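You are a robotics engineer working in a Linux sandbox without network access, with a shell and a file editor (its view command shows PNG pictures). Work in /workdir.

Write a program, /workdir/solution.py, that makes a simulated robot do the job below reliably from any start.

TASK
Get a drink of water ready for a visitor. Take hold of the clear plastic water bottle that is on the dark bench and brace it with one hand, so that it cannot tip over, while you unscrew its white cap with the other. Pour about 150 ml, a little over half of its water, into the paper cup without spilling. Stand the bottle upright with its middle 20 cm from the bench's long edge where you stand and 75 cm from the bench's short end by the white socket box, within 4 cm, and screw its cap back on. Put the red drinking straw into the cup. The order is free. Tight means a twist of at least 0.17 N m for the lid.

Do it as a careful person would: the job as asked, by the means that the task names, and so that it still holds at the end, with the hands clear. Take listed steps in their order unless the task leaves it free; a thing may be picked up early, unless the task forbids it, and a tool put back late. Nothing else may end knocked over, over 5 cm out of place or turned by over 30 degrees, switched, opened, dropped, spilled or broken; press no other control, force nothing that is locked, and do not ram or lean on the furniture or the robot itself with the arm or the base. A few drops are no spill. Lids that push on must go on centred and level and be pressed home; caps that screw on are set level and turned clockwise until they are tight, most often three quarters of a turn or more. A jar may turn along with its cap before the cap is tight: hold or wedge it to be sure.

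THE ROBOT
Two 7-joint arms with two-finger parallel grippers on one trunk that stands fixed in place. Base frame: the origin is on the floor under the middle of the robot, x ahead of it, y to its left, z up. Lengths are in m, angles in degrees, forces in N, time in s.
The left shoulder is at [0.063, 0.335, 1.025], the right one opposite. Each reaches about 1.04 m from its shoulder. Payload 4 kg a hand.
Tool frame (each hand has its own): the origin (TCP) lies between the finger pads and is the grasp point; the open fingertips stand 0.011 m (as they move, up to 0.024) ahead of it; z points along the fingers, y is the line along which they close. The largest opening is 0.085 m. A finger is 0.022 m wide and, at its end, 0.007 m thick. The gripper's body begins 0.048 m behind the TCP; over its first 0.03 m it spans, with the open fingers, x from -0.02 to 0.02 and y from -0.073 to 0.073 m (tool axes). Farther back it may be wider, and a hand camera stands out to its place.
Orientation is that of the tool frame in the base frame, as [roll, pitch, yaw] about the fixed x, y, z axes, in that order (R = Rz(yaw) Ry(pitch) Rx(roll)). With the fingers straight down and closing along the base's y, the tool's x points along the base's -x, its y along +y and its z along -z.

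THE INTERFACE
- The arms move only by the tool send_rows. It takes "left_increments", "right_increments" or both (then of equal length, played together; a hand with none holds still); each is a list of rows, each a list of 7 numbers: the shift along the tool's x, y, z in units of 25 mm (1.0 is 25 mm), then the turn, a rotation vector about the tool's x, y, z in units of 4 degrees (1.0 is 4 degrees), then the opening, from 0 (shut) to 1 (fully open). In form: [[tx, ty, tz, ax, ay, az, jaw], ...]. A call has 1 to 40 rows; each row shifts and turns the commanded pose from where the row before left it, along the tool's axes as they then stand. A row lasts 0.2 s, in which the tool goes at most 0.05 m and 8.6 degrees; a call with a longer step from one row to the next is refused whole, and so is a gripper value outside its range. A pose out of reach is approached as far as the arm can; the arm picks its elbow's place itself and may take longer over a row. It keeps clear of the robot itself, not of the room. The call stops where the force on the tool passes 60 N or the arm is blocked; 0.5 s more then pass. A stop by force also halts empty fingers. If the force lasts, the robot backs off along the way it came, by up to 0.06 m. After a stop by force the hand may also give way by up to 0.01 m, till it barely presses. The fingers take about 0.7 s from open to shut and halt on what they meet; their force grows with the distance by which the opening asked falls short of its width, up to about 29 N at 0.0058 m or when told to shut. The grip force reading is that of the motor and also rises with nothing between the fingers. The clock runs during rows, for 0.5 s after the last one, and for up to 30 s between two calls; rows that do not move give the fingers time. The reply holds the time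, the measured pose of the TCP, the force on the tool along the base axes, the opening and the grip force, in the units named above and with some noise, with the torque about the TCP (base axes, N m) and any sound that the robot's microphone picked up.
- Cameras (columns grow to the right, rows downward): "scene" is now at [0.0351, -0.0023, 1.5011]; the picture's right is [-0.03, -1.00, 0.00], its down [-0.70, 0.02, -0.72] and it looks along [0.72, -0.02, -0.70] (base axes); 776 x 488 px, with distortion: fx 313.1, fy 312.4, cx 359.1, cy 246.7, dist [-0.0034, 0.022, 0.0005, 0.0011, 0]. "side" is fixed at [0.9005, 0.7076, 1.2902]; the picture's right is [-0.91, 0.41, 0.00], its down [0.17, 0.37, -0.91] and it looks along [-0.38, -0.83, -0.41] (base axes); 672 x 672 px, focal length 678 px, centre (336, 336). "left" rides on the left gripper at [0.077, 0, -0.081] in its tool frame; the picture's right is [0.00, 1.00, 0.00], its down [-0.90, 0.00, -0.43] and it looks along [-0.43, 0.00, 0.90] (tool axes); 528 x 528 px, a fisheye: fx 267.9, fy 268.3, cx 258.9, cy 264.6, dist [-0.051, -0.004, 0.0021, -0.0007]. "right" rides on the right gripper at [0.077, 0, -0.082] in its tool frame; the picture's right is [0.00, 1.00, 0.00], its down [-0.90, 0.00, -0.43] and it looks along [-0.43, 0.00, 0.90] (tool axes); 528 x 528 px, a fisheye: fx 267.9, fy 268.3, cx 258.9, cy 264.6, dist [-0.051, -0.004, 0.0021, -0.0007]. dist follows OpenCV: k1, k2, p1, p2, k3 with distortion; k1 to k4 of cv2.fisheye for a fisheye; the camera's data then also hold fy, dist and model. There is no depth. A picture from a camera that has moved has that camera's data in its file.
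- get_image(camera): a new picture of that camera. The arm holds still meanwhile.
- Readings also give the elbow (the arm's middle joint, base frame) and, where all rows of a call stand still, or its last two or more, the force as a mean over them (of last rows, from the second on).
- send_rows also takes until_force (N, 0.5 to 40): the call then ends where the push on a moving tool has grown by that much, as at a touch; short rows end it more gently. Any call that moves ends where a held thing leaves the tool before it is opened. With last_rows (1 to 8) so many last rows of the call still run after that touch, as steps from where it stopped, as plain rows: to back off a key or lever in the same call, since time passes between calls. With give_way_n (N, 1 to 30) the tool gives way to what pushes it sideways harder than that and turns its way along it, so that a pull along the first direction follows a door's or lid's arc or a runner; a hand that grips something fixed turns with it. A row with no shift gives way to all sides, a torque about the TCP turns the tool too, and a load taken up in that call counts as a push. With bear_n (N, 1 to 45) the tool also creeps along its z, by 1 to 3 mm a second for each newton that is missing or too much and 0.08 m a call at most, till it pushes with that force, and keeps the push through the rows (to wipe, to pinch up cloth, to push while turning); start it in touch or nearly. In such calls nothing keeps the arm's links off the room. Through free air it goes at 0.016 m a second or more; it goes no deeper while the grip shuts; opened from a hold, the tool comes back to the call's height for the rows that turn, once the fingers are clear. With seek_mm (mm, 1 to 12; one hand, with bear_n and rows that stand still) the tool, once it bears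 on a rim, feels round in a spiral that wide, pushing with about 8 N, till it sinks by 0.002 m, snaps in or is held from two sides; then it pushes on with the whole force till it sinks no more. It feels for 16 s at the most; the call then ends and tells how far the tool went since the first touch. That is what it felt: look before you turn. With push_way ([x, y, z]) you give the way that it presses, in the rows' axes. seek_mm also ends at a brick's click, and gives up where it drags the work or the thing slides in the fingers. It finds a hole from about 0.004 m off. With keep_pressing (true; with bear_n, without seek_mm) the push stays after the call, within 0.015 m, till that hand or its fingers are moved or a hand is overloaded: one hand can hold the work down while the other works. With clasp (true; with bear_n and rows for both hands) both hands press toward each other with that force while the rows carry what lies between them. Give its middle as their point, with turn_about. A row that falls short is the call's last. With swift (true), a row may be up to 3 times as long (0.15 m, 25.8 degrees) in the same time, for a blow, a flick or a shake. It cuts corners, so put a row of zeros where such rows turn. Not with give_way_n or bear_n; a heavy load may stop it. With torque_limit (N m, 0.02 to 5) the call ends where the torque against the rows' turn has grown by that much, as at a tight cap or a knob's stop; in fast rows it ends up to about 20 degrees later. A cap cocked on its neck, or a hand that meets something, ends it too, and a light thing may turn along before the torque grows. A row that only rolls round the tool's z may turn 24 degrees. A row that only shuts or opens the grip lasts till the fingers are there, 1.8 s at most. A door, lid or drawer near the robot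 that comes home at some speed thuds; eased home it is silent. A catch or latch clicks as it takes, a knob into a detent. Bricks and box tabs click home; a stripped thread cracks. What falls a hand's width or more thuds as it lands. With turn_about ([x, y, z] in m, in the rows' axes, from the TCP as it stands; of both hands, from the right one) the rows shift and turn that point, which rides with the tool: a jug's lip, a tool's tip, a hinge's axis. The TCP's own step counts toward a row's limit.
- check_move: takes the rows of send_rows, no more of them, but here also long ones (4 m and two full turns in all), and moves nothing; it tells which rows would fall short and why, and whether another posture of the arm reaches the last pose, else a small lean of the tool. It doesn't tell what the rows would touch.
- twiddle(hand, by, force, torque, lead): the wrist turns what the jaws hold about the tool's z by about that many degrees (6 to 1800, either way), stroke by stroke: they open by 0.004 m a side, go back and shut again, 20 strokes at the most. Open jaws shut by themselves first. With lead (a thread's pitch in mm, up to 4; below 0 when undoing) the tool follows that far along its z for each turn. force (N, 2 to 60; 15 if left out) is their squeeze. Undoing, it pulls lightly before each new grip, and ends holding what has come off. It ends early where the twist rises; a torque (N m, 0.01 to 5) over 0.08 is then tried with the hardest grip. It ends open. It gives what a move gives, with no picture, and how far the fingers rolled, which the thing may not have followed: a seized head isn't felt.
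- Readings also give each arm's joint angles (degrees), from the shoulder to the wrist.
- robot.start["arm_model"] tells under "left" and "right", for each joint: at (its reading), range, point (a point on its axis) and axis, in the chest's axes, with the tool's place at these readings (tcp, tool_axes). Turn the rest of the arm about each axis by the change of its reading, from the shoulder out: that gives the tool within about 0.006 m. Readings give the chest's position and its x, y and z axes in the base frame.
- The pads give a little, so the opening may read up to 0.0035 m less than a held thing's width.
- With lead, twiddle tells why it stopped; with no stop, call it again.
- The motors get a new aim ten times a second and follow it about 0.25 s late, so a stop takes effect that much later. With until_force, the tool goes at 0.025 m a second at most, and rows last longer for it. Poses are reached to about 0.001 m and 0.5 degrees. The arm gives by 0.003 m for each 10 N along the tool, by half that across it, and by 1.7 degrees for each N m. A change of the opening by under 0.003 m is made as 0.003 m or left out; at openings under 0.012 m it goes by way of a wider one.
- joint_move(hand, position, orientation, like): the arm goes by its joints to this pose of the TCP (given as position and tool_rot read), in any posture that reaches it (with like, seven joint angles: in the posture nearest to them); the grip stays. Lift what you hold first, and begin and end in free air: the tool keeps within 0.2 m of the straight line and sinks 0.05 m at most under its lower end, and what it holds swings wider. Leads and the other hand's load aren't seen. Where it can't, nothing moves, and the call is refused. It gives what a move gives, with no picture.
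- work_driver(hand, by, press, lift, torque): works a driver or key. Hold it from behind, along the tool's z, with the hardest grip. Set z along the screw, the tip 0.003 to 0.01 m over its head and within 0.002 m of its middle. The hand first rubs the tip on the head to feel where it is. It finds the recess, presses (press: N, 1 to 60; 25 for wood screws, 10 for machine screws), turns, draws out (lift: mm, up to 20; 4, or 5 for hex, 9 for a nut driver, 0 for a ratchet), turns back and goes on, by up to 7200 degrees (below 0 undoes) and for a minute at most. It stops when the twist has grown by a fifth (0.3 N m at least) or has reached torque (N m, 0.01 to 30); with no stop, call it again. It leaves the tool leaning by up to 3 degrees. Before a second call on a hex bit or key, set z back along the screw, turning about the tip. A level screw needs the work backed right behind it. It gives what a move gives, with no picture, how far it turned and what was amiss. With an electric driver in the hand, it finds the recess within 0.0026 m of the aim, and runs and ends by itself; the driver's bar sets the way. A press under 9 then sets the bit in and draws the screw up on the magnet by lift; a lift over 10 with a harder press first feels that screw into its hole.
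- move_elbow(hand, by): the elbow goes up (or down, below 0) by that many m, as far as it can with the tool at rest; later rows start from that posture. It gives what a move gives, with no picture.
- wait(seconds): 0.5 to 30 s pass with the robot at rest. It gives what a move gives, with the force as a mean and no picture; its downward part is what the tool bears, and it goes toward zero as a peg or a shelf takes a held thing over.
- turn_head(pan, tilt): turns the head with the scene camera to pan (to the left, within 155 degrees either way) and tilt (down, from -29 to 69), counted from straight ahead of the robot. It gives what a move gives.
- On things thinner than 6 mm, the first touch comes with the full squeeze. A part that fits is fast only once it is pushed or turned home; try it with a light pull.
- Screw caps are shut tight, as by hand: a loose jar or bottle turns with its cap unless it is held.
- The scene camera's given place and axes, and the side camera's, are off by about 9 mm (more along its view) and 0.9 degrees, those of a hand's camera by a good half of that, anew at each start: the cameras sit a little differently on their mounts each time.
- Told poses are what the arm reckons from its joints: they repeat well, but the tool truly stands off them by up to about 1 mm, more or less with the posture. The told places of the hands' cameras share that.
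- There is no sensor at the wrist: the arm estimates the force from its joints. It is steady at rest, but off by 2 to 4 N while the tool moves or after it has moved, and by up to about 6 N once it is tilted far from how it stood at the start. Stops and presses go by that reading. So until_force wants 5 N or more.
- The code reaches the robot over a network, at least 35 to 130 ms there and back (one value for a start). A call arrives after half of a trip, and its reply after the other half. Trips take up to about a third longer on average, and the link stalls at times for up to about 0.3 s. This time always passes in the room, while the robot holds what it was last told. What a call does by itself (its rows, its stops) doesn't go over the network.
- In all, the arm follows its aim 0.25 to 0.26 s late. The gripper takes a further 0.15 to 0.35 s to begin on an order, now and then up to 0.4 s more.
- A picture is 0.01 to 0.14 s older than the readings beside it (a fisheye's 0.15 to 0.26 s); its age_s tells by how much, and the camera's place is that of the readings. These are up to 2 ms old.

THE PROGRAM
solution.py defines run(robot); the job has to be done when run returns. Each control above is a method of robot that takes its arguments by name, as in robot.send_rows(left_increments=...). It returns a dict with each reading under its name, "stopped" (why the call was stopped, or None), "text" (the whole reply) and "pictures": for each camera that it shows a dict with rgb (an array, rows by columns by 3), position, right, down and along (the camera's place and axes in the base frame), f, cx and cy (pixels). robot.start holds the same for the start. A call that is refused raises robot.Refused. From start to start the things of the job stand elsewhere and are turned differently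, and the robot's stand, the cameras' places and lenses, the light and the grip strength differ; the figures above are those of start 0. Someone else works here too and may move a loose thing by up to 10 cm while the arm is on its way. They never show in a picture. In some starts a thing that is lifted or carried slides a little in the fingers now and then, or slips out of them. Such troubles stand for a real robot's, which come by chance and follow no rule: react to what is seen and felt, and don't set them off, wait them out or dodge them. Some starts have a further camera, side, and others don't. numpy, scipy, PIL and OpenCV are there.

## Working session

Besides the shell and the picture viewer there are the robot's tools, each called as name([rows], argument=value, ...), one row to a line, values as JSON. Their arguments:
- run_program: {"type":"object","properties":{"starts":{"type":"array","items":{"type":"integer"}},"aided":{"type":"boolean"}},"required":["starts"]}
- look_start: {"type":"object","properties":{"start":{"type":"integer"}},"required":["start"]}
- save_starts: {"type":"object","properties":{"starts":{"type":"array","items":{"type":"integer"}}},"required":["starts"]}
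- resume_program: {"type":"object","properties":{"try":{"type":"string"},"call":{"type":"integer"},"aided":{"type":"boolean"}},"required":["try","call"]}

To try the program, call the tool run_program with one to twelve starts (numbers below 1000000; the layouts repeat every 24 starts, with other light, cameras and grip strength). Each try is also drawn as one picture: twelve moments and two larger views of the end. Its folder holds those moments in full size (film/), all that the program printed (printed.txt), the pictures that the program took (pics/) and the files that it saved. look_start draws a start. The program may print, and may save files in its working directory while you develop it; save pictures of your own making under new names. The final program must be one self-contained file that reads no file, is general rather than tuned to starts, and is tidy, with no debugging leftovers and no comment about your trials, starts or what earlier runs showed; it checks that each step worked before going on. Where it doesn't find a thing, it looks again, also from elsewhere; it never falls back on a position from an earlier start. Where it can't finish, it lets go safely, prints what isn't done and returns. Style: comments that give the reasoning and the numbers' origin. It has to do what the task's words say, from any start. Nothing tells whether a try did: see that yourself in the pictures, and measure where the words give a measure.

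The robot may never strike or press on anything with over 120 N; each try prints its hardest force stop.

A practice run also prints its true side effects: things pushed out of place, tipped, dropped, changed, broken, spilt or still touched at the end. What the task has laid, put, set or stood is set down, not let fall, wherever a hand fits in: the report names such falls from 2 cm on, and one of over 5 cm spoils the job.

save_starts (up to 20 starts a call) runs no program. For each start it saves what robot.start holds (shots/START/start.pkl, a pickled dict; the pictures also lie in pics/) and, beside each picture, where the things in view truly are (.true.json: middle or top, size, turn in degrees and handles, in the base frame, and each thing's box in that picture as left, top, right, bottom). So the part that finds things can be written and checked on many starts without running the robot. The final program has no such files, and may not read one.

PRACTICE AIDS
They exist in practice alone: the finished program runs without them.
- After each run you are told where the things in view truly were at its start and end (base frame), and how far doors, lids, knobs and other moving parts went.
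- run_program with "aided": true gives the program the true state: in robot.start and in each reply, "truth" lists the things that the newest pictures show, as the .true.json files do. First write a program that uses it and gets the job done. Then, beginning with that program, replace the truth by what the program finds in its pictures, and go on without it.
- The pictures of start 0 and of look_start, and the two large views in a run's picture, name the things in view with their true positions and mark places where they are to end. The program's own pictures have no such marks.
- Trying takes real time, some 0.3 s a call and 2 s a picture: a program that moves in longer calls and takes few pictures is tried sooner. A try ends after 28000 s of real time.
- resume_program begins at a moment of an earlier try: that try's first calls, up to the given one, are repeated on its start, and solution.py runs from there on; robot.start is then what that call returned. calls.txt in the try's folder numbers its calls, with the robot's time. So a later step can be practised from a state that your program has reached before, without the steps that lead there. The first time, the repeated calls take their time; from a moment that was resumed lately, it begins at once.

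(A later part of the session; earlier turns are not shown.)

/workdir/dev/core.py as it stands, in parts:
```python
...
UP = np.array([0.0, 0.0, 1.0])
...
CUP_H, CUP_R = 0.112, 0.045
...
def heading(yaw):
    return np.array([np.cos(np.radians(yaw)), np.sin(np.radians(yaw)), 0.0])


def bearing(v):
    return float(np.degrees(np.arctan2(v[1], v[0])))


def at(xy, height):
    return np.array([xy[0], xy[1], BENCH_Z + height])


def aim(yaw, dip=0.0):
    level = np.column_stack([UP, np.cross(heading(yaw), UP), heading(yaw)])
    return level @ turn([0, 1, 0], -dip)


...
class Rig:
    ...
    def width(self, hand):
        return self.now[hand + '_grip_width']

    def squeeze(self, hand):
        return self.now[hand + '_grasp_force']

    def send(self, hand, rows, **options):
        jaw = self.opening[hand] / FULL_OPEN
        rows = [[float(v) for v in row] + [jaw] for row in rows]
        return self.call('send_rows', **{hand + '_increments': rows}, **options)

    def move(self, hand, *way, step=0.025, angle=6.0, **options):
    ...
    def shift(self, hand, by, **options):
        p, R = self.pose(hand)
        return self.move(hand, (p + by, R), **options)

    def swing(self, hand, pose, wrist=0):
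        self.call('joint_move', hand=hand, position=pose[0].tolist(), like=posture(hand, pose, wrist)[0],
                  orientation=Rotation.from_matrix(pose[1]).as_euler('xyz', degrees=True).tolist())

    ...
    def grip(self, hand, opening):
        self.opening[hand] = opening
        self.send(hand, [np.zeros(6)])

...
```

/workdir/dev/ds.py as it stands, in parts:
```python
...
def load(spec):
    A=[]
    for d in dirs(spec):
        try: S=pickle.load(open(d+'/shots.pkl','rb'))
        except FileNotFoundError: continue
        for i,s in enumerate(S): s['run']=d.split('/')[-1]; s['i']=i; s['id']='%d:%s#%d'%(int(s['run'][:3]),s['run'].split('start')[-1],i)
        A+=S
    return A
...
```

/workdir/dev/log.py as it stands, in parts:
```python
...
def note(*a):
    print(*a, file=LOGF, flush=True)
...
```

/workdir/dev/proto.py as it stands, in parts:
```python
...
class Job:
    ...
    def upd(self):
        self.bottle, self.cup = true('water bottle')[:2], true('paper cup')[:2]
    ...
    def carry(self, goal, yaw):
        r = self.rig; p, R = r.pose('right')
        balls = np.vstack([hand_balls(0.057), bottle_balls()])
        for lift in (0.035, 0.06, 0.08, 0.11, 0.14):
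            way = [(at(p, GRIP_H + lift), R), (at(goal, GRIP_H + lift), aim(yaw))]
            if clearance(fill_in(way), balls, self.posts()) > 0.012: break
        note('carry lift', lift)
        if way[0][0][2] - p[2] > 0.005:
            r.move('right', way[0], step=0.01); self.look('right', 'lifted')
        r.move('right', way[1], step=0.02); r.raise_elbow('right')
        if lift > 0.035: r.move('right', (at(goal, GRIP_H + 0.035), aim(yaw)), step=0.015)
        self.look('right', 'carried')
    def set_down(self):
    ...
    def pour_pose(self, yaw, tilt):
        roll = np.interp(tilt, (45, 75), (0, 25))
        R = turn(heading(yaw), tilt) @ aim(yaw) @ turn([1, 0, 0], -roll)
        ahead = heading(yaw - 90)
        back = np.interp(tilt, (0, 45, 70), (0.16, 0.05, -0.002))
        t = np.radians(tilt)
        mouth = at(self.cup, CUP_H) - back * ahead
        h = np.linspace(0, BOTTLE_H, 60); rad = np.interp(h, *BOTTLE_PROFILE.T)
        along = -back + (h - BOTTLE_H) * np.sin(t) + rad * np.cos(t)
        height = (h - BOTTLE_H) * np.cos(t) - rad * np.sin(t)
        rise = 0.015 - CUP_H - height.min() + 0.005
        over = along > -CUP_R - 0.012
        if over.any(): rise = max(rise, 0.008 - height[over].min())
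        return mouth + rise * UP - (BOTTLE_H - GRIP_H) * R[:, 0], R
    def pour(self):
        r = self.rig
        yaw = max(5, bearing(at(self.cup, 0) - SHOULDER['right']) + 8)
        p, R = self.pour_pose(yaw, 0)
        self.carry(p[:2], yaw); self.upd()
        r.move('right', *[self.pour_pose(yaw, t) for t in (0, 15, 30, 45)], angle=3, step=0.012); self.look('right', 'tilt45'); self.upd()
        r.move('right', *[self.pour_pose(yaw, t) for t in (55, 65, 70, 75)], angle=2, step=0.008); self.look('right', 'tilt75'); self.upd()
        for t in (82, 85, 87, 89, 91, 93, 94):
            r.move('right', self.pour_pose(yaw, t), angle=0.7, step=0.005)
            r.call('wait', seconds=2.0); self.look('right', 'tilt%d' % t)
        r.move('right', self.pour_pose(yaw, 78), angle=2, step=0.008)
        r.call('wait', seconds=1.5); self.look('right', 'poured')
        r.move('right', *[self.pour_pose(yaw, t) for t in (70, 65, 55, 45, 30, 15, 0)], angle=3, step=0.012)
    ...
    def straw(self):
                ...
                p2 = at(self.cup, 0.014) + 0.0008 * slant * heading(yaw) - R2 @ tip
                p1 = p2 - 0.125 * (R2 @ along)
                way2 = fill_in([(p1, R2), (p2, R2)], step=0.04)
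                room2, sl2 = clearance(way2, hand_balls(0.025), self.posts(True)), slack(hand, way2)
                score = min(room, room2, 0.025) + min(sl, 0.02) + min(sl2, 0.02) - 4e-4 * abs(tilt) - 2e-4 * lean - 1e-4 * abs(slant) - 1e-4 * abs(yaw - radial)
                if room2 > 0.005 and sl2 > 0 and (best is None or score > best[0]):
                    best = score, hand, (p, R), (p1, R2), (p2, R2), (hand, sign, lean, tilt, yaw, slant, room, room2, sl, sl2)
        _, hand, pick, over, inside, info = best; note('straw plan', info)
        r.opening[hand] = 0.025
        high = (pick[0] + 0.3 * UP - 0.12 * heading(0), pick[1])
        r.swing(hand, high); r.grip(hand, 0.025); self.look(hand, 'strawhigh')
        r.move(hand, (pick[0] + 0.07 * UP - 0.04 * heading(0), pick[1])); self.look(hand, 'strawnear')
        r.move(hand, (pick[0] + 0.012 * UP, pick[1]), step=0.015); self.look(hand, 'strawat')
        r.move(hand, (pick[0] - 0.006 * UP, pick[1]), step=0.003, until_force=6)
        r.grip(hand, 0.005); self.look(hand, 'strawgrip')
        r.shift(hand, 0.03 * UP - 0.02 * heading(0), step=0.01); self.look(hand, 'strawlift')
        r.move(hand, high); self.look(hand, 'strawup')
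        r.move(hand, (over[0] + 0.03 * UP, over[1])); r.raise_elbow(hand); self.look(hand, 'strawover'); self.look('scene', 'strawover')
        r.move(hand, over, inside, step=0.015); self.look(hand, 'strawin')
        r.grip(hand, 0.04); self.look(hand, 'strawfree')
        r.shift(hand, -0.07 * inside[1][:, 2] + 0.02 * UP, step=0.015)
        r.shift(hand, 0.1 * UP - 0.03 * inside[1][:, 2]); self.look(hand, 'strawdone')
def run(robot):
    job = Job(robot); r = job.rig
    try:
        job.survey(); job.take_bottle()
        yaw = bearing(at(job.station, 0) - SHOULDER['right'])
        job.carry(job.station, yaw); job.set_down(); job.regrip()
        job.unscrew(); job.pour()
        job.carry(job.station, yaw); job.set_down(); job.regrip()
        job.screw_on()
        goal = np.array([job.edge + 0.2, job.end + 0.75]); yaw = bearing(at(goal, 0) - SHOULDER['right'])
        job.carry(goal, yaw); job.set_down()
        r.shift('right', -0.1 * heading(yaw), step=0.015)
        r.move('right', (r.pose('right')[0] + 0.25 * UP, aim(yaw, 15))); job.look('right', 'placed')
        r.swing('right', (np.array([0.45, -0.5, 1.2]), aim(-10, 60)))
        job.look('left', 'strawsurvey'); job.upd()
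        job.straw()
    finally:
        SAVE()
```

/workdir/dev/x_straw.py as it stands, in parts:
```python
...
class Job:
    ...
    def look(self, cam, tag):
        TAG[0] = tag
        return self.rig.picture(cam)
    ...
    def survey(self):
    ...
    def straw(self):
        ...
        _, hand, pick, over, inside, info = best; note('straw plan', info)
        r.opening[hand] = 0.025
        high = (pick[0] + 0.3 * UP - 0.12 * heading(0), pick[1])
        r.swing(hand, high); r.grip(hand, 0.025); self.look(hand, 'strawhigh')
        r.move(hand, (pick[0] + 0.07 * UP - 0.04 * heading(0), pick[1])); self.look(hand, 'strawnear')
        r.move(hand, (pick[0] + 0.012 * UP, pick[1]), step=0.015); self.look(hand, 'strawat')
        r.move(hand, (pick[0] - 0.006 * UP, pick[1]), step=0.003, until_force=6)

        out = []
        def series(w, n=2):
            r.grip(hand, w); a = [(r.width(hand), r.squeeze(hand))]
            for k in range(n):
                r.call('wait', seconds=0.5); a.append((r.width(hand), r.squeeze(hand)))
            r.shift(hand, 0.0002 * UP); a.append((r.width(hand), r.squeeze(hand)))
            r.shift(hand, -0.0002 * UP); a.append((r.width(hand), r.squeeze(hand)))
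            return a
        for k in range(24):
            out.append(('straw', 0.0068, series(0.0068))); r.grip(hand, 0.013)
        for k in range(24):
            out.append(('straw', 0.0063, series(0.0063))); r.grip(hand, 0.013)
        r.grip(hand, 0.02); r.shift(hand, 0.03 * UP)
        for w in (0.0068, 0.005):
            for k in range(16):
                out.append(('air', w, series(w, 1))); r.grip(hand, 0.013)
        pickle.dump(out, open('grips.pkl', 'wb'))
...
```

run_program(starts=[4,7], aided=true)

```text
start 4: the program ran to its end; ended at 489 s after 463 calls; force stops 0; side effects: none; picture: runs/011_start4/film.png
truly, at the start (base frame, m): water bottle middle [0.816, 0.084, 0.89], turned 113.0 degrees; paper cup middle [0.765, -0.273, 0.846], turned -148.0 degrees; demo bench top [0.99, 0.14, 0.79], turned -90.0 degrees; drinking straw middle [0.71, 0.187, 0.793], turned 0.0 degrees; lid middle [0.816, 0.084, 0.988], turned 113.0 degrees
truly, at the end (base frame, m): water bottle middle [0.816, 0.084, 0.89], turned 113.0 degrees; paper cup middle [0.765, -0.273, 0.846], turned -148.0 degrees; demo bench top [0.99, 0.14, 0.79], turned -90.0 degrees; drinking straw middle [0.71, 0.187, 0.793], turned 0.0 degrees; flag desk stand middle [0.925, 0.26, 0.806], turned -90.0 degrees; lid middle [0.816, 0.084, 0.988], turned 113.0 degrees; pin block middle [0.93, 0.13, 0.803], turned -90.0 degrees; locating pin middle [0.948, 0.157, 0.845], turned -90.0 degrees; flag desk stand middle [0.93, 0.35, 0.806], turned -90.0 degrees; locating pin middle [0.948, 0.139, 0.845], turned -90.0 degrees; locating pin middle [0.948, 0.121, 0.845], turned -90.0 degrees; locating pin middle [0.948, 0.103, 0.845], turned -90.0 degrees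; hex key middle [0.92, 0.02, 0.792], turned -10.0 degrees; kitchen scale tare button middle [1.044, 0.095, 0.809], slid to -0.0 (shut 0.0, open 0.002); bolt middle [1.065, 0.365, 0.803], turned 0.0 degrees; parts bin middle [1.065, 0.35, 0.822], turned -90.0 degrees
truly, parts that move: kitchen scale tare button slides from 0 (shut) to 2 (open) mm: -0 at the start, -0 to -0 on the way, -0 at the end

start 7: the program ran to its end; ended at 506 s after 463 calls; force stops 0; side effects: straw broken; picture: runs/011_start7/film.png
truly, at the start (base frame, m): water bottle middle [0.928, -0.161, 0.89], turned -47.0 degrees; paper cup middle [0.891, -0.303, 0.846], turned 3.0 degrees; demo bench top [1.04, 0.04, 0.79], turned -90.0 degrees; drinking straw middle [0.76, 0.087, 0.793], turned 0.0 degrees
truly, at the end (base frame, m): water bottle middle [0.928, -0.161, 0.89], turned -47.0 degrees; paper cup middle [0.891, -0.303, 0.846], turned 3.0 degrees; demo bench top [1.04, 0.04, 0.79], turned -90.0 degrees; drinking straw middle [0.761, 0.088, 0.792], turned 2.0 degrees; flag desk stand middle [0.975, 0.16, 0.806], turned -90.0 degrees; pin block middle [0.98, 0.03, 0.803], turned -90.0 degrees; flag desk stand middle [0.98, 0.25, 0.806], turned -90.0 degrees; locating pin middle [0.998, 0.057, 0.845], turned -90.0 degrees; locating pin middle [0.998, 0.039, 0.845], turned -90.0 degrees; locating pin middle [0.998, 0.021, 0.845], turned -90.0 degrees; locating pin middle [0.998, 0.003, 0.845], turned -90.0 degrees; hex key middle [0.97, -0.08, 0.792], turned -10.0 degrees; kitchen scale tare button middle [1.094, -0.005, 0.809], slid to -0.0 (shut 0.0, open 0.002); lid middle [0.928, -0.161, 0.988], turned -47.0 degrees; bolt middle [1.115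, 0.265, 0.803], turned 0.0 degrees; parts bin middle [1.115, 0.25, 0.822], turned -90.0 degrees
truly, parts that move: kitchen scale tare button slides from 0 (shut) to 2 (open) mm: -0 at the start, -0 to -0 on the way, -0 at the end
```

```bash
cd /workdir; python3 - <<'E'
import pickle,glob
for f in sorted(glob.glob('runs/011_*/grips.pkl')):
    o=pickle.load(open(f,'rb')); print(f)
    for key in sorted(set((a,b) for a,b,c in o)):
        print(key,' '.join(('%d'%round(c[0][0]*1e4) if len(set(w for w,_ in c))==1 else '>'.join('%d'%round(w*1e4) for w,_ in c))+('(%.1f)'%(sum(q for _,q in c)/len(c)) if key[0]=='straw' else '') for a,b,c in o if (a,b)==key))
E
```

```text
runs/011_start4/grips.pkl
('air', 0.005) 45 51 45 48 39 39 39 45 48 57 57 48 60 39 39 39
('air', 0.0068) 75 72 69 72 69 75 75 72 60 63 69 75 72 63 72 63
('straw', 0.0063) 63(0.0) 69(0.1) 57(0.1) 57(0.3) 60(0.1) 60(0.1) 60(0.0) 60(0.1) 63(0.1) 69(0.1) 57(0.5) 60(0.1) 60(0.1) 60(0.0) 60(0.1) 63(0.1) 69(0.1) 57(0.4) 60(0.1) 60(0.0) 60(0.1) 60(0.0) 63(0.1) 69(0.1)
('straw', 0.0068) 69(0.0) 108>60>60>60>60(0.1) 60(0.1) 60(0.1) 63(0.1) 69(0.0) 57(0.1) 75(0.0) 72(0.1) 69(0.1) 75(0.1) 75(0.1) 69(0.0) 60(0.1) 60(0.0) 63(0.0) 69(0.1) 75(0.0) 72(0.0) 63(0.1) 69(0.1) 75(0.0) 72(0.1) 60(0.1)
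runs/011_start7/grips.pkl
('air', 0.005) 52 44 47 52 47 57 47 39 44 44 52 44 47 60 57 57
('air', 0.0068) 65 68 75 73 65 65 73 65 73 60 65 68 60 60 75 75
('straw', 0.0063) 65>65>65>60>60(0.9) 65(0.7) 23>65>65>65>65(4.5) 68(0.2) 57(0.3) 52>52>57>57>57(0.1) 68(0.1) 68(0.1) 60(0.1) 60(0.1) 60(0.1) 57>57>57>60>60(0.0) 60(0.1) 57(0.1) 57(0.1) 88>47>47>47>47(0.5) 60(0.1) 60(0.0) 57(0.0) 52(0.1) 68(0.1) 52(0.4) 31>60>52>52>47(1.8) 60(0.0)
('straw', 0.0068) 73(0.1) 65(0.3) 65(0.3) 68>68>68>65>65(0.3) 73(0.1) 52>65>65>65>65(1.4) 65>65>65>68>68(0.2) 60(1.8) 65(0.9) 65(0.4) 57(2.8) 65(0.8) 65(0.6) 68>68>68>73>68(0.2) 65(1.1) 65(0.4) 68>68>68>73>73(0.1) 65(0.4) 65(0.2) 73(0.1) 65(0.3) 73(0.2) 65(0.4) 68(0.1)
```

```bash
cd /workdir; for s in 4 7; do grep -A2 strawat runs/011_start$s/log.txt | sed -E 's/q \[[^]]*\]//; s/tle\[[^r]*//' | cut -c1-150; done; python3 - <<'E'
import re
L=[l for l in open('/workdir/runs/011_start7/log.txt') if not l.startswith('   pic') and ' w ' in l]
R=[(float(l.split()[0]),l.split()[1],float(re.search(r' w (\S+) (\S+)',l).group(1)),float(re.search(r' w (\S+) (\S+)',l).group(2)),l) for l in L]
i0=[i for i,r in enumerate(R) if 'stopped in row' in r[4]][0]+1
for k in range(0,32):
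    seg=R[i0+6*k-1:i0+6*k+6]
    print(k,'from %.4f'%seg[0][2],'dt %.1f'%(seg[1][0]-seg[0][0]),' '.join('%d/%.1f'%(round(r[2]*1e4),r[3]) for r in seg[1:6]), re.search(r'\[(.*?)\]',seg[1][4]).group(1), seg[1][4][seg[1][4].find(' w ')+14:].strip()[:80])
E
grep -h -A1 "stopped in row" runs/010_start4/log.txt | sed -E 's/q \[[^]]*\]//' | cut -c1-90 | grep -v "^--" | paste - - | cut -c1-190
```

```text
   pic 5 left strawat raw[0.71, 0.187, 0.793]/0.0/90 lid[0.816, 0.084, 0.988]/113.0/0
   30.9 send_ro l [0.7108, 0.2347, 0.8161]  F [0.1, -0.3, 2.2] w 0.0249 0.0 stopped in row 7 (left hand): the force on the tool changed by as much as 
   32.3 send_ro l [0.7107, 0.2348, 0.8164]  F [0.4, -0.3, 1.9] w 0.0069 0.0 
   pic 5 left strawat raw[0.76, 0.087, 0.793]/0.0/90 lid[0.928, -0.161, 0.988]/-47.0/0
   31.5 send_ro l [0.7599, 0.139, 0.8165]  F [-0.1, 1.9, 0.9] w 0.0244 0.2 stopped in row 7 (left hand): the force on the tool changed by as much as w
   32.9 send_ro l [0.76, 0.139, 0.8168]  F [0.5, 1.3, 0.7] w 0.0073 0.1 
0 from 0.0244 dt 1.4 73/0.1 853/0.0 853/0.0 73/0.1 73/0.1 0.76, 0.139, 0.8168 
1 from 0.0133 dt 1.8 65/0.0 853/0.0 853/0.1 65/0.3 65/0.2 0.7601, 0.1391, 0.8168 
2 from 0.0125 dt 1.7 65/0.3 853/0.1 853/0.1 65/0.2 65/0.2 0.7602, 0.1392, 0.8168 
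3 from 0.0125 dt 1.7 68/0.1 853/0.1 853/0.1 65/0.1 65/0.1 0.7602, 0.1394, 0.8168 
4 from 0.0125 dt 1.2 73/0.1 853/0.1 853/0.0 73/0.1 73/0.1 0.76, 0.1394, 0.8167 
5 from 0.0133 dt 1.3 52/4.7 853/0.0 853/0.1 65/0.6 65/0.5 0.7601, 0.1395, 0.8166 
6 from 0.0133 dt 1.2 65/0.1 853/0.1 853/0.1 68/0.7 68/0.1 0.7596, 0.1391, 0.8167 
7 from 0.0127 dt 1.3 60/2.2 853/0.1 853/0.0 60/1.8 60/1.8 0.7595, 0.1392, 0.8167 
8 from 0.0127 dt 1.5 65/1.1 853/0.1 853/0.0 65/1.0 65/0.9 0.7602, 0.1391, 0.8168 
9 from 0.0133 dt 1.2 65/0.5 853/0.0 853/0.0 65/0.2 65/0.2 0.7601, 0.139, 0.8168 
10 from 0.0125 dt 1.1 57/2.5 853/0.0 853/0.0 57/2.8 57/2.9 0.7602, 0.1392, 0.8168 
11 from 0.0127 dt 1.2 65/1.6 853/0.0 853/0.0 65/0.7 65/0.7 0.76, 0.1394, 0.8168 
12 from 0.0133 dt 1.5 65/0.4 853/0.0 853/0.2 65/0.3 65/0.6 0.7599, 0.1395, 0.8168 
13 from 0.0135 dt 1.3 68/0.5 853/0.0 853/0.0 73/0.2 68/0.1 0.7596, 0.1388, 0.8167 
14 from 0.0127 dt 1.3 65/1.4 853/0.1 853/0.0 65/1.1 65/0.9 0.7595, 0.1389, 0.8167 
15 from 0.0133 dt 1.0 65/0.1 853/0.0 853/0.1 65/0.2 65/0.6 0.7595, 0.1391, 0.8167 
16 from 0.0125 dt 1.0 68/0.1 853/0.1 853/0.0 73/0.1 73/0.1 0.7593, 0.1392, 0.8167 
17 from 0.0127 dt 1.2 65/0.1 853/0.0 853/0.1 65/0.2 65/0.5 0.7596, 0.1392, 0.8166 
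18 from 0.0133 dt 1.2 65/0.5 853/0.2 853/0.0 65/0.1 65/0.2 0.7595, 0.1392, 0.8166 
19 from 0.0125 dt 1.2 73/0.1 853/0.1 853/0.1 73/0.1 73/0.1 0.7594, 0.1393, 0.8166 
20 from 0.0133 dt 1.3 65/0.0 853/0.0 853/0.0 65/0.2 65/1.1 0.7603, 0.1393, 0.8166 
21 from 0.0125 dt 1.1 73/0.0 853/0.1 853/0.0 73/0.6 73/0.2 0.7603, 0.1394, 0.8166 
22 from 0.0133 dt 1.3 65/0.4 853/0.1 853/0.2 65/0.4 65/0.5 0.76, 0.1395, 0.8166 
23 from 0.0133 dt 1.7 68/0.1 853/0.0 853/0.1 68/0.1 68/0.1 0.7597, 0.1386, 0.8166 
24 from 0.0127 dt 1.2 65/1.2 853/0.1 853/0.1 60/0.8 60/0.4 0.7593, 0.1394, 0.8168 
25 from 0.0133 dt 1.2 65/0.8 853/0.1 853/0.1 65/0.1 65/0.8 0.7591, 0.1395, 0.8168 
26 from 0.0133 dt 1.0 23/22.6 853/0.1 853/0.0 65/0.0 65/0.0 0.76, 0.1393, 0.8166 
27 from 0.0133 dt 1.2 68/0.1 853/0.2 853/0.1 68/0.1 68/0.0 0.7596, 0.1394, 0.8168 
28 from 0.0127 dt 1.2 57/0.7 853/0.0 853/0.0 57/0.0 57/0.0 0.7595, 0.1395, 0.8168 
29 from 0.0127 dt 1.7 52/0.0 853/0.1 853/0.0 57/0.0 57/0.1 0.7593, 0.1395, 0.8168 
30 from 0.0135 dt 1.0 68/0.0 853/0.1 853/0.0 68/0.2 68/0.2 0.7592, 0.1397, 0.8168 
31 from 0.0127 dt 1.7 68/0.1 853/0.1 853/0.0 68/0.1 68/0.0 0.7601, 0.1394, 0.8167 
   31.1 send_ro l [0.7098, 0.2349, 0.8159]  F [-1.4, -0.3, 2.2] w 0.0243 0.0 stopped in ro	   32.5 send_ro l [0.7099, 0.2348, 0.8162]  F [-0.1, -0.4, 1.6] w 0.0072 0.1 
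   39.6 send_ro l [0.7095, 0.2352, 0.8163]  F [-1.5, 0.4, 3.0] w 0.0201 0.1 stopped in row	   40.8 send_ro l [0.7097, 0.2353, 0.8165]  F [0.5, -0.2, 2.3] w 0.0063 0.6 
   48.1 send_ro l [0.7101, 0.2348, 0.8165]  F [-0.2, -0.1, 2.7] w 0.0204 0.1 stopped in ro	   49.3 send_ro l [0.7101, 0.2348, 0.8166]  F [0.2, -0.9, 2.0] w 0.0069 0.0 
   56.4 send_ro l [0.7101, 0.2348, 0.8165]  F [-1.1, 0.8, 2.1] w 0.0195 0.0 stopped in row	   58.3 send_ro l [0.71, 0.2348, 0.8166]  F [-1.0, 0.6, 1.5] w 0.0051 4.9 
   65.5 send_ro l [0.7101, 0.2349, 0.8164]  F [0.5, -1.0, 2.5] w 0.0204 0.0 stopped in row	   66.7 send_ro l [0.7101, 0.2349, 0.8165]  F [0.9, -0.6, 2.3] w 0.0063 0.0 
   73.9 send_ro l [0.7102, 0.2347, 0.8163]  F [0.1, -0.4, 2.3] w 0.0195 0.2 stopped in row	   75.1 send_ro l [0.7102, 0.2347, 0.8164]  F [0.1, -0.4, 2.4] w 0.006 2.3 
   82.3 send_ro l [0.7103, 0.2348, 0.8166]  F [-1.3, 1.3, 2.2] w 0.0195 0.0 stopped in row	   83.5 send_ro l [0.7103, 0.2348, 0.8167]  F [0.3, -0.4, 1.0] w 0.0063 1.2 
   90.6 send_ro l [0.7107, 0.2351, 0.8163]  F [-0.2, 0.0, 2.6] w 0.0201 0.4 stopped in row	   92.0 send_ro l [0.7107, 0.2351, 0.8165]  F [0.1, -0.5, 2.1] w 0.0033 19.8 
   99.1 send_ro l [0.7098, 0.2351, 0.8165]  F [-0.7, -0.3, 3.3] w 0.0201 0.1 stopped in ro	   100.3 send_ro l [0.7098, 0.2351, 0.8165]  F [0.3, 0.0, 2.9] w 0.0057 0.0 
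   107.6 send_ro l [0.71, 0.2349, 0.8165]  F [-0.1, 0.3, 3.3] w 0.0195 0.1 stopped in row 	   108.8 send_ro l [0.71, 0.2349, 0.8165]  F [0.6, 0.4, 1.7] w 0.0051 0.1 
   116.1 send_ro l [0.7098, 0.2351, 0.8165]  F [-0.3, -0.2, 1.4] w 0.0201 0.0 stopped in r	
```

```bash
cd /workdir; python3 - <<'E'
p=open('dev/proto.py').read()
x=p[:p.index("        r.grip(hand, 0.005); self.look(hand, 'strawgrip')")]+'''
        out = []
        def series(w):
            t = r.now['t']; r.grip(hand, w); a = [(r.width(hand), r.squeeze(hand), r.now['t'] - t)]
            r.send(hand, [np.zeros(6)] * 2); a.append((r.width(hand), r.squeeze(hand), 0))
            return a
        for w, n in ((0.0073, 70), (0.0070, 50)):
            for k in range(n):
                out.append(('straw', w, series(w))); r.grip(hand, 0.013)
        pickle.dump(out, open('grips.pkl', 'wb'))
def run(robot):
    job = Job(robot)
    job.survey(); job.straw()
'''
open('dev/x_straw.py','w').write(x)
E
cat dev/core.py dev/log.py dev/x_straw.py > solution.py
cat > dev/grips.py <<'E'
import pickle,glob,sys
for f in sorted(glob.glob('/workdir/runs/%s_*/grips.pkl'%sys.argv[1])):
    o=pickle.load(open(f,'rb')); print(f)
    for key in dict.fromkeys((a,b) for a,b,c in o):
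        T=[c for a,b,c in o if (a,b)==key]
        def fmt(c):
            w=[round(x[0]*1e4) for x in c]; f=max(x[1] for x in c)
            return ('%d'%w[-1] if max(w)-min(w)<6 else '>'.join(map(str,w)))+('(%.1f)'%f if f>0.55 else '')
        print(key,' '.join(fmt(c) for c in T))
E
```

```text
(no output)
```

run_program(starts=[4,7,6], aided=true)

```text
start 4: the program ran to its end; ended at 438 s after 373 calls; force stops 0; side effects: straw broken; picture: runs/012_start4/film.png
truly, at the start (base frame, m): water bottle middle [0.816, 0.084, 0.89], turned 113.0 degrees; paper cup middle [0.765, -0.273, 0.846], turned -148.0 degrees; demo bench top [0.99, 0.14, 0.79], turned -90.0 degrees; drinking straw middle [0.71, 0.187, 0.793], turned 0.0 degrees; lid middle [0.816, 0.084, 0.988], turned 113.0 degrees
truly, at the end (base frame, m): water bottle middle [0.816, 0.084, 0.89], turned 113.0 degrees; paper cup middle [0.765, -0.273, 0.846], turned -148.0 degrees; demo bench top [0.99, 0.14, 0.79], turned -90.0 degrees; drinking straw middle [0.713, 0.189, 0.792], turned 3.0 degrees; flag desk stand middle [0.925, 0.26, 0.806], turned -90.0 degrees; pin block middle [0.93, 0.13, 0.803], turned -90.0 degrees; flag desk stand middle [0.93, 0.35, 0.806], turned -90.0 degrees; locating pin middle [0.948, 0.157, 0.845], turned -90.0 degrees; lid middle [0.816, 0.084, 0.988], turned 113.0 degrees; locating pin middle [0.948, 0.139, 0.845], turned -90.0 degrees; locating pin middle [0.948, 0.121, 0.845], turned -90.0 degrees; locating pin middle [0.948, 0.103, 0.845], turned -90.0 degrees; hex key middle [0.92, 0.02, 0.792], turned -10.0 degrees; kitchen scale tare button middle [1.044, 0.095, 0.809], slid to -0.0 (shut 0.0, open 0.002); bolt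 middle [1.065, 0.365, 0.803], turned 0.0 degrees; parts bin middle [1.065, 0.35, 0.822], turned -90.0 degrees
truly, parts that move: kitchen scale tare button slides from 0 (shut) to 2 (open) mm: -0 at the start, -0 to -0 on the way, -0 at the end

start 7: the program ran to its end; ended at 462 s after 373 calls; force stops 0; side effects: straw broken; picture: runs/012_start7/film.png
truly, at the start (base frame, m): water bottle middle [0.928, -0.161, 0.89], turned -47.0 degrees; paper cup middle [0.891, -0.303, 0.846], turned 3.0 degrees; demo bench top [1.04, 0.04, 0.79], turned -90.0 degrees; drinking straw middle [0.76, 0.087, 0.793], turned 0.0 degrees
truly, at the end (base frame, m): water bottle middle [0.928, -0.161, 0.89], turned -47.0 degrees; paper cup middle [0.891, -0.303, 0.846], turned 3.0 degrees; demo bench top [1.04, 0.04, 0.79], turned -90.0 degrees; drinking straw middle [0.761, 0.087, 0.792], turned 2.0 degrees; flag desk stand middle [0.975, 0.16, 0.806], turned -90.0 degrees; pin block middle [0.98, 0.03, 0.803], turned -90.0 degrees; flag desk stand middle [0.98, 0.25, 0.806], turned -90.0 degrees; locating pin middle [0.998, 0.057, 0.845], turned -90.0 degrees; locating pin middle [0.998, 0.039, 0.845], turned -90.0 degrees; locating pin middle [0.998, 0.021, 0.845], turned -90.0 degrees; locating pin middle [0.998, 0.003, 0.845], turned -90.0 degrees; hex key middle [0.97, -0.08, 0.792], turned -10.0 degrees; kitchen scale tare button middle [1.094, -0.005, 0.809], slid to -0.0 (shut 0.0, open 0.002); bolt middle [1.115, 0.265, 0.803], turned 0.0 degrees; parts bin middle [1.115, 0.25, 0.822], turned -90.0 degrees; lid middle [0.928, -0.161, 0.988], turned -47.0 degrees
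truly, parts that move: kitchen scale tare button slides from 0 (shut) to 2 (open) mm: -0 at the start, -0 to -0 on the way, -0 at the end

start 6: the program ran to its end; ended at 466 s after 373 calls; force stops 0; side effects: straw broken; picture: runs/012_start6/film.png
truly, at the start (base frame, m): water bottle middle [0.835, -0.051, 0.89], turned 26.0 degrees; paper cup middle [0.886, -0.216, 0.846], turned -136.0 degrees; demo bench top [1.04, 0.09, 0.79], turned -90.0 degrees; drinking straw middle [0.76, 0.137, 0.793], turned 0.0 degrees
truly, at the end (base frame, m): water bottle middle [0.835, -0.051, 0.89], turned 26.0 degrees; paper cup middle [0.886, -0.216, 0.846], turned -136.0 degrees; demo bench top [1.04, 0.09, 0.79], turned -90.0 degrees; drinking straw middle [0.763, 0.138, 0.792], turned 4.0 degrees; flag desk stand middle [0.975, 0.21, 0.806], turned -90.0 degrees; pin block middle [0.98, 0.08, 0.803], turned -90.0 degrees; flag desk stand middle [0.98, 0.3, 0.806], turned -90.0 degrees; locating pin middle [0.998, 0.107, 0.845], turned -90.0 degrees; locating pin middle [0.998, 0.089, 0.845], turned -90.0 degrees; locating pin middle [0.998, 0.071, 0.845], turned -90.0 degrees; locating pin middle [0.998, 0.053, 0.845], turned -90.0 degrees; lid middle [0.835, -0.051, 0.988], turned 26.0 degrees; hex key middle [0.97, -0.03, 0.792], turned -10.0 degrees; kitchen scale tare button middle [1.094, 0.045, 0.809], slid to -0.0 (shut 0.0, open 0.002); bolt middle [1.115, 0.315, 0.803], turned 0.0 degrees; parts bin middle [1.115, 0.3, 0.822], turned -90.0 degrees
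truly, parts that move: kitchen scale tare button slides from 0 (shut) to 2 (open) mm: -0 at the start, -0 to -0 on the way, -0 at the end
```

```bash
cd /workdir; python3 dev/grips.py 012
```

```text
/workdir/runs/012_start4/grips.pkl
('straw', 0.0073) 75 72(0.8) 81 75(0.6) 81 81 81 81 81 63 72 63 63 63 72 69(1.1) 81 81 75 69 81 60 81(0.6) 81 63 69 81 81 63 72 72 75 81(0.6) 84(0.9) 63 69 75 72(0.7) 75 72 63 72(1.1) 84(0.9) 69 75(0.9) 72 63 69 75 81 81 81 81 75 75 72 69 81 81 81 81 75 75 72 63 69 75 75 69 81
('straw', 0.007) 60 60 63 63 72 63 72 63 63 72 63 72 60 63 69 81 81 75 75 72 63 72 63 72 69 75 72 60 63 69 75 75 75 69 81 81 81 81 75 75 72 60 63 69 75 75 72 60 63 69
/workdir/runs/012_start6/grips.pkl
('straw', 0.0073) 64 69 60(1.6) 64(1.6) 64 69 64 80 76 80 76 71(1.0) 60 80(0.6) 80 76 69 64 64 80 76(0.9) 64 69 71(0.7) 80 60 80 69 76 71 80 76 64 69(1.0) 64 69 71 64 80 69 80 80 71 80 76 69 76 69 71 80 80 71 64 71 69 60(0.8) 80 76(0.6) 71(0.8) 80 76 71 76 76 69(0.9) 80 76(0.9) 64 60 76
('straw', 0.007) 64 69(0.6) 69 60 32>76(3.2) 71 76 64 64 64 69(0.9) 76 71 76 69 60 80>112(2.1) 71 64 80 56 64 56 71 76>64 69 71 60 32>60(13.5) 24>76(22.9) 64 116>60 24(22.8) 28>60(6.8) 76 71 60 28>56(6.4) 43>56 120>64 69(0.8) 69 71 56 24>60(13.7) 76 69 71 64 28>76(5.7)
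/workdir/runs/012_start7/grips.pkl
('straw', 0.0073) 73 65 73 68 75 68 73 68 65 73 65(1.0) 68 81 68 68 68 68(0.8) 81(0.7) 68 68 75 81 68 60(1.2) 73 73 68 81 68 65(0.7) 65 73 65(0.6) 73 68 68 68 75 68 65 60(0.9) 65(1.2) 65 73 65(1.2) 68 68 73 68(0.7) 68 75 68 68 75 73 65(1.0) 73 23(16.7) 68(1.1) 68 73 65 68 68 68 68 73 73 73 81
('straw', 0.007) 65 73 60 60 65 65 57 68 68 73 73 65 75 68 75 73(1.2) 65 65 73 65 73 65 68 81(1.0) 60 68 75 68 75 68 65 73 65 68 75 73 65 75 65 73 60 60 60 65 75 65 68 73 65 68
```

```bash
cd /workdir; python3 - <<'E'
x=open('dev/x_straw.py').read()
x=x.replace("        out = []\n","        out = []\n        r.shift(hand, 0.0014 * UP)\n").replace("((0.0073, 70), (0.0070, 50))","((0.0068, 40), (0.0062, 30), (0.0056, 20))")
open('dev/x_straw.py','w').write(x)
E
cat dev/core.py dev/log.py dev/x_straw.py > solution.py
```

```text
(no output)
```

run_program(starts=[7,6], aided=true)

```text
start 7: the program ran to its end; ended at 336 s after 284 calls; force stops 0; side effects: none; picture: runs/013_start7/film.png
truly, at the start (base frame, m): water bottle middle [0.928, -0.161, 0.89], turned -47.0 degrees; paper cup middle [0.891, -0.303, 0.846], turned 3.0 degrees; demo bench top [1.04, 0.04, 0.79], turned -90.0 degrees; drinking straw middle [0.76, 0.087, 0.793], turned 0.0 degrees
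truly, at the end (base frame, m): water bottle middle [0.928, -0.161, 0.89], turned -47.0 degrees; paper cup middle [0.891, -0.303, 0.846], turned 3.0 degrees; demo bench top [1.04, 0.04, 0.79], turned -90.0 degrees; drinking straw middle [0.761, 0.088, 0.793], turned 1.0 degrees; flag desk stand middle [0.975, 0.16, 0.806], turned -90.0 degrees; pin block middle [0.98, 0.03, 0.803], turned -90.0 degrees; flag desk stand middle [0.98, 0.25, 0.806], turned -90.0 degrees; locating pin middle [0.998, 0.057, 0.845], turned -90.0 degrees; locating pin middle [0.998, 0.039, 0.845], turned -90.0 degrees; locating pin middle [0.998, 0.021, 0.845], turned -90.0 degrees; locating pin middle [0.998, 0.003, 0.845], turned -90.0 degrees; hex key middle [0.97, -0.08, 0.792], turned -10.0 degrees; kitchen scale tare button middle [1.094, -0.005, 0.809], slid to -0.0 (shut 0.0, open 0.002); bolt middle [1.115, 0.265, 0.803], turned 0.0 degrees; parts bin middle [1.115, 0.25, 0.822], turned -90.0 degrees; lid middle [0.928, -0.161, 0.988], turned -47.0 degrees
truly, parts that move: kitchen scale tare button slides from 0 (shut) to 2 (open) mm: -0 at the start, -0 to -0 on the way, -0 at the end

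start 6: the program ran to its end; ended at 325 s after 284 calls; force stops 0; side effects: none; picture: runs/013_start6/film.png
truly, at the start (base frame, m): water bottle middle [0.835, -0.051, 0.89], turned 26.0 degrees; paper cup middle [0.886, -0.216, 0.846], turned -136.0 degrees; demo bench top [1.04, 0.09, 0.79], turned -90.0 degrees; drinking straw middle [0.76, 0.137, 0.793], turned 0.0 degrees
truly, at the end (base frame, m): water bottle middle [0.835, -0.051, 0.89], turned 26.0 degrees; paper cup middle [0.886, -0.216, 0.846], turned -136.0 degrees; demo bench top [1.04, 0.09, 0.79], turned -90.0 degrees; drinking straw middle [0.76, 0.138, 0.793], turned 0.0 degrees; flag desk stand middle [0.975, 0.21, 0.806], turned -90.0 degrees; pin block middle [0.98, 0.08, 0.803], turned -90.0 degrees; flag desk stand middle [0.98, 0.3, 0.806], turned -90.0 degrees; locating pin middle [0.998, 0.107, 0.845], turned -90.0 degrees; locating pin middle [0.998, 0.089, 0.845], turned -90.0 degrees; locating pin middle [0.998, 0.071, 0.845], turned -90.0 degrees; locating pin middle [0.998, 0.053, 0.845], turned -90.0 degrees; lid middle [0.835, -0.051, 0.988], turned 26.0 degrees; hex key middle [0.97, -0.03, 0.792], turned -10.0 degrees; kitchen scale tare button middle [1.094, 0.045, 0.809], slid to -0.0 (shut 0.0, open 0.002); bolt middle [1.115, 0.315, 0.803], turned 0.0 degrees; parts bin middle [1.115, 0.3, 0.822], turned -90.0 degrees
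truly, parts that move: kitchen scale tare button slides from 0 (shut) to 2 (open) mm: -0 at the start, -0 to -0 on the way, -0 at the end
```

```bash
cd /workdir; python3 dev/grips.py 013; for s in 6 7; do grep -A4 strawat runs/013_start$s/log.txt | sed -E 's/q \[[^]]*\]//; s/tle\[[^r]*//' | cut -c1-100; tail -1 runs/013_start$s/log.txt | cut -c1-150; done
```

```text
/workdir/runs/013_start6/grips.pkl
('straw', 0.0068) 69 71 69 76 69 64(0.9) 64 71 64(0.6) 71 64 71 64 71 64 71 64(0.8) 71 64 71 64 71 64 71 64 71 64 71 64(0.9) 71 64(0.9) 69 64(0.8) 64 71 64 71 64 71 64
('straw', 0.0062) 71 64(0.7) 71 64 71 64(0.7) 71 64(0.7) 71 64(0.9) 71 64(1.1) 71 64(0.7) 71 64(0.9) 69 64(1.5) 64 60(2.1) 64(1.1) 64 60(2.0) 64 64 60(2.0) 64(1.2) 64(0.6) 60(2.0) 64(0.7)
('straw', 0.0056) 64 60(2.0) 64(0.9) 64 60(1.8) 64(0.6) 64 60(1.4) 64(1.2) 64 60(1.7) 64(0.9) 64 60(2.2) 64(1.0) 64 60(1.7) 64(0.6) 64 60(1.8)
/workdir/runs/013_start7/grips.pkl
('straw', 0.0068) 73 68 73 68 75 75 73 65 73 65(0.7) 73 65 68 65 65(0.6) 73 65 73 65(1.1) 68 65(1.0) 65(1.3) 73 65(0.6) 68 60(1.0) 65(1.2) 65 73 68 73 68 75 73 65 73 65 73 68 73
('straw', 0.0062) 68 60(1.8) 65(0.9) 65(1.0) 73 65 68 60(1.8) 65(1.0) 65(0.8) 73 65(1.0) 68 60(1.7) 65 65(1.2) 73 65(0.8) 68 57(1.9) 65(1.3) 65 73 65(0.7) 68 57(1.9) 65(0.6) 65(1.1) 73 65(0.9)
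('straw', 0.0056) 52(3.6) 65(1.3) 65 57(3.4) 65(0.8) 65(0.6) 57(3.2) 65(0.6) 65(1.0) 57(3.3) 65(1.1) 65(0.8) 57(3.1) 65(1.1) 65(0.9) 57(3.2) 65(0.9) 65(0.6) 57(3.3) 65
   pic 5 left strawat raw[0.76, 0.137, 0.793]/0.0/90 lid[0.835, -0.051, 0.988]/26.0/0
   31.1 send_ro l [0.7605, 0.1849, 0.8162]  F [-1.4, 0.4, 1.8] w 0.0252 0.0 stopped in row 6 (left h
   31.9 send_ro l [0.7602, 0.1848, 0.8176]  F [-0.6, 0.0, 0.8] w 0.0252 0.0 
   33.1 send_ro l [0.7602, 0.1848, 0.8176]  F [-0.6, 0.0, 0.6] w 0.0069 0.0 
   34.0 send_ro l [0.7602, 0.1848, 0.8176]  F [-0.5, 0.0, 0.7] w 0.0069 0.0 
   324.6 send_ro l [0.7602, 0.1848, 0.8176] q [6, 70, 2, 30, -17, 79, -92] F [-0.4, 0.2, 0.4] w 0.0127 0.0 
   pic 5 left strawat raw[0.76, 0.087, 0.793]/0.0/90 lid[0.928, -0.161, 0.988]/-47.0/0
   31.8 send_ro l [0.7601, 0.1393, 0.8161]  F [-0.4, 2.3, 1.2] w 0.0244 0.0 stopped in row 7 (left h
   32.6 send_ro l [0.7599, 0.139, 0.8172]  F [0.4, 2.1, -0.4] w 0.0247 0.0 
   33.8 send_ro l [0.76, 0.139, 0.8173]  F [0.4, 2.1, -0.4] w 0.0073 0.2 
   34.8 send_ro l [0.76, 0.139, 0.8172]  F [0.4, 2.0, -0.4] w 0.0073 0.0 
   335.4 send_ro l [0.7599, 0.1391, 0.8172] q [5, 70, 1, 32, -26, 77, -89] F [0.5, 2.2, -0.3] w 0.0133 0.1 
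```

```bash
cd /workdir; python3 - <<'E'
p=open('dev/proto.py').read()
p=p.replace("""        r.grip(hand, 0.005); self.look(hand, 'strawgrip')""","""        r.shift(hand, 0.0015 * UP)
        for w in (0.0058, 0.0055, 0.0052):
            r.grip(hand, w)
            if r.squeeze(hand) > 0.9: break
            r.grip(hand, 0.014)
        self.look(hand, 'strawgrip')""")
p=p.replace("""        r.move(hand, high); self.look(hand, 'strawup')""","""        r.move(hand, high); self.look(hand, 'strawup'); self.look(other, 'strawup')""")
p=p.replace("""        r.opening[hand] = 0.025
        high""","""        other = 'left' if hand == 'right' else 'right'
        r.opening[hand] = 0.025
        high""")
p=p.replace("self.look(hand, 'strawover'); self.look('scene', 'strawover')","self.look(hand, 'strawover'); self.look(other, 'strawover')")
p=p.replace("self.look(hand, 'strawin')","self.look(hand, 'strawin'); self.look(other, 'strawin')")
p=p.replace("self.look(hand, 'strawdone')","self.look(hand, 'strawdone'); self.look(other, 'strawdone')")
p=p.replace("""        self.carry(p[:2], yaw); self.upd()
""","""        self.carry(p[:2] + 0.08 * heading(yaw + 90)[:2], yaw - 25); self.look('right', 'cupfar'); self.upd()
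        p, R = self.pour_pose(yaw, 0)
        self.carry(p[:2], yaw - 20); self.look('right', 'cupnear'); self.upd()
""")
p=p.replace("""        r.shift('right', -0.1 * heading(yaw), step=0.015)
""","""        r.shift('right', -0.1 * heading(yaw), step=0.015); job.look('right', 'backed')
""")
p=p.replace("r.swing('right', (np.array([0.45, -0.5, 1.2]), aim(-10, 60)))","spot = np.array([0.5, -0.55, 1.2]); r.swing('right', (spot, aim(bearing(at(job.cup, 0) - spot) + 15, 30)))")
p=p.replace("job.look('left', 'strawsurvey'); job.upd()","job.look('left', 'strawsurvey'); job.look('right', 'strawsurvey'); job.upd()")
p=p.replace("for t in (82, 85, 87, 89, 91, 93, 94):","for t in (82, 85, 87, 89, 91, 92.5, 94):")
p=p.replace("rise = 0.015 - CUP_H","rise = 0.03 - CUP_H")
p=p.replace("self.look('right', 'carried')","self.look('right', 'carried'); note('joints', r.now['right_joint angles'])")
open('dev/proto.py','w').write(p)
E
cat dev/core.py dev/log.py dev/proto.py > solution.py; python3 -c "import ast;ast.parse(open('/workdir/solution.py').read())"
```

```text
(no output)
```

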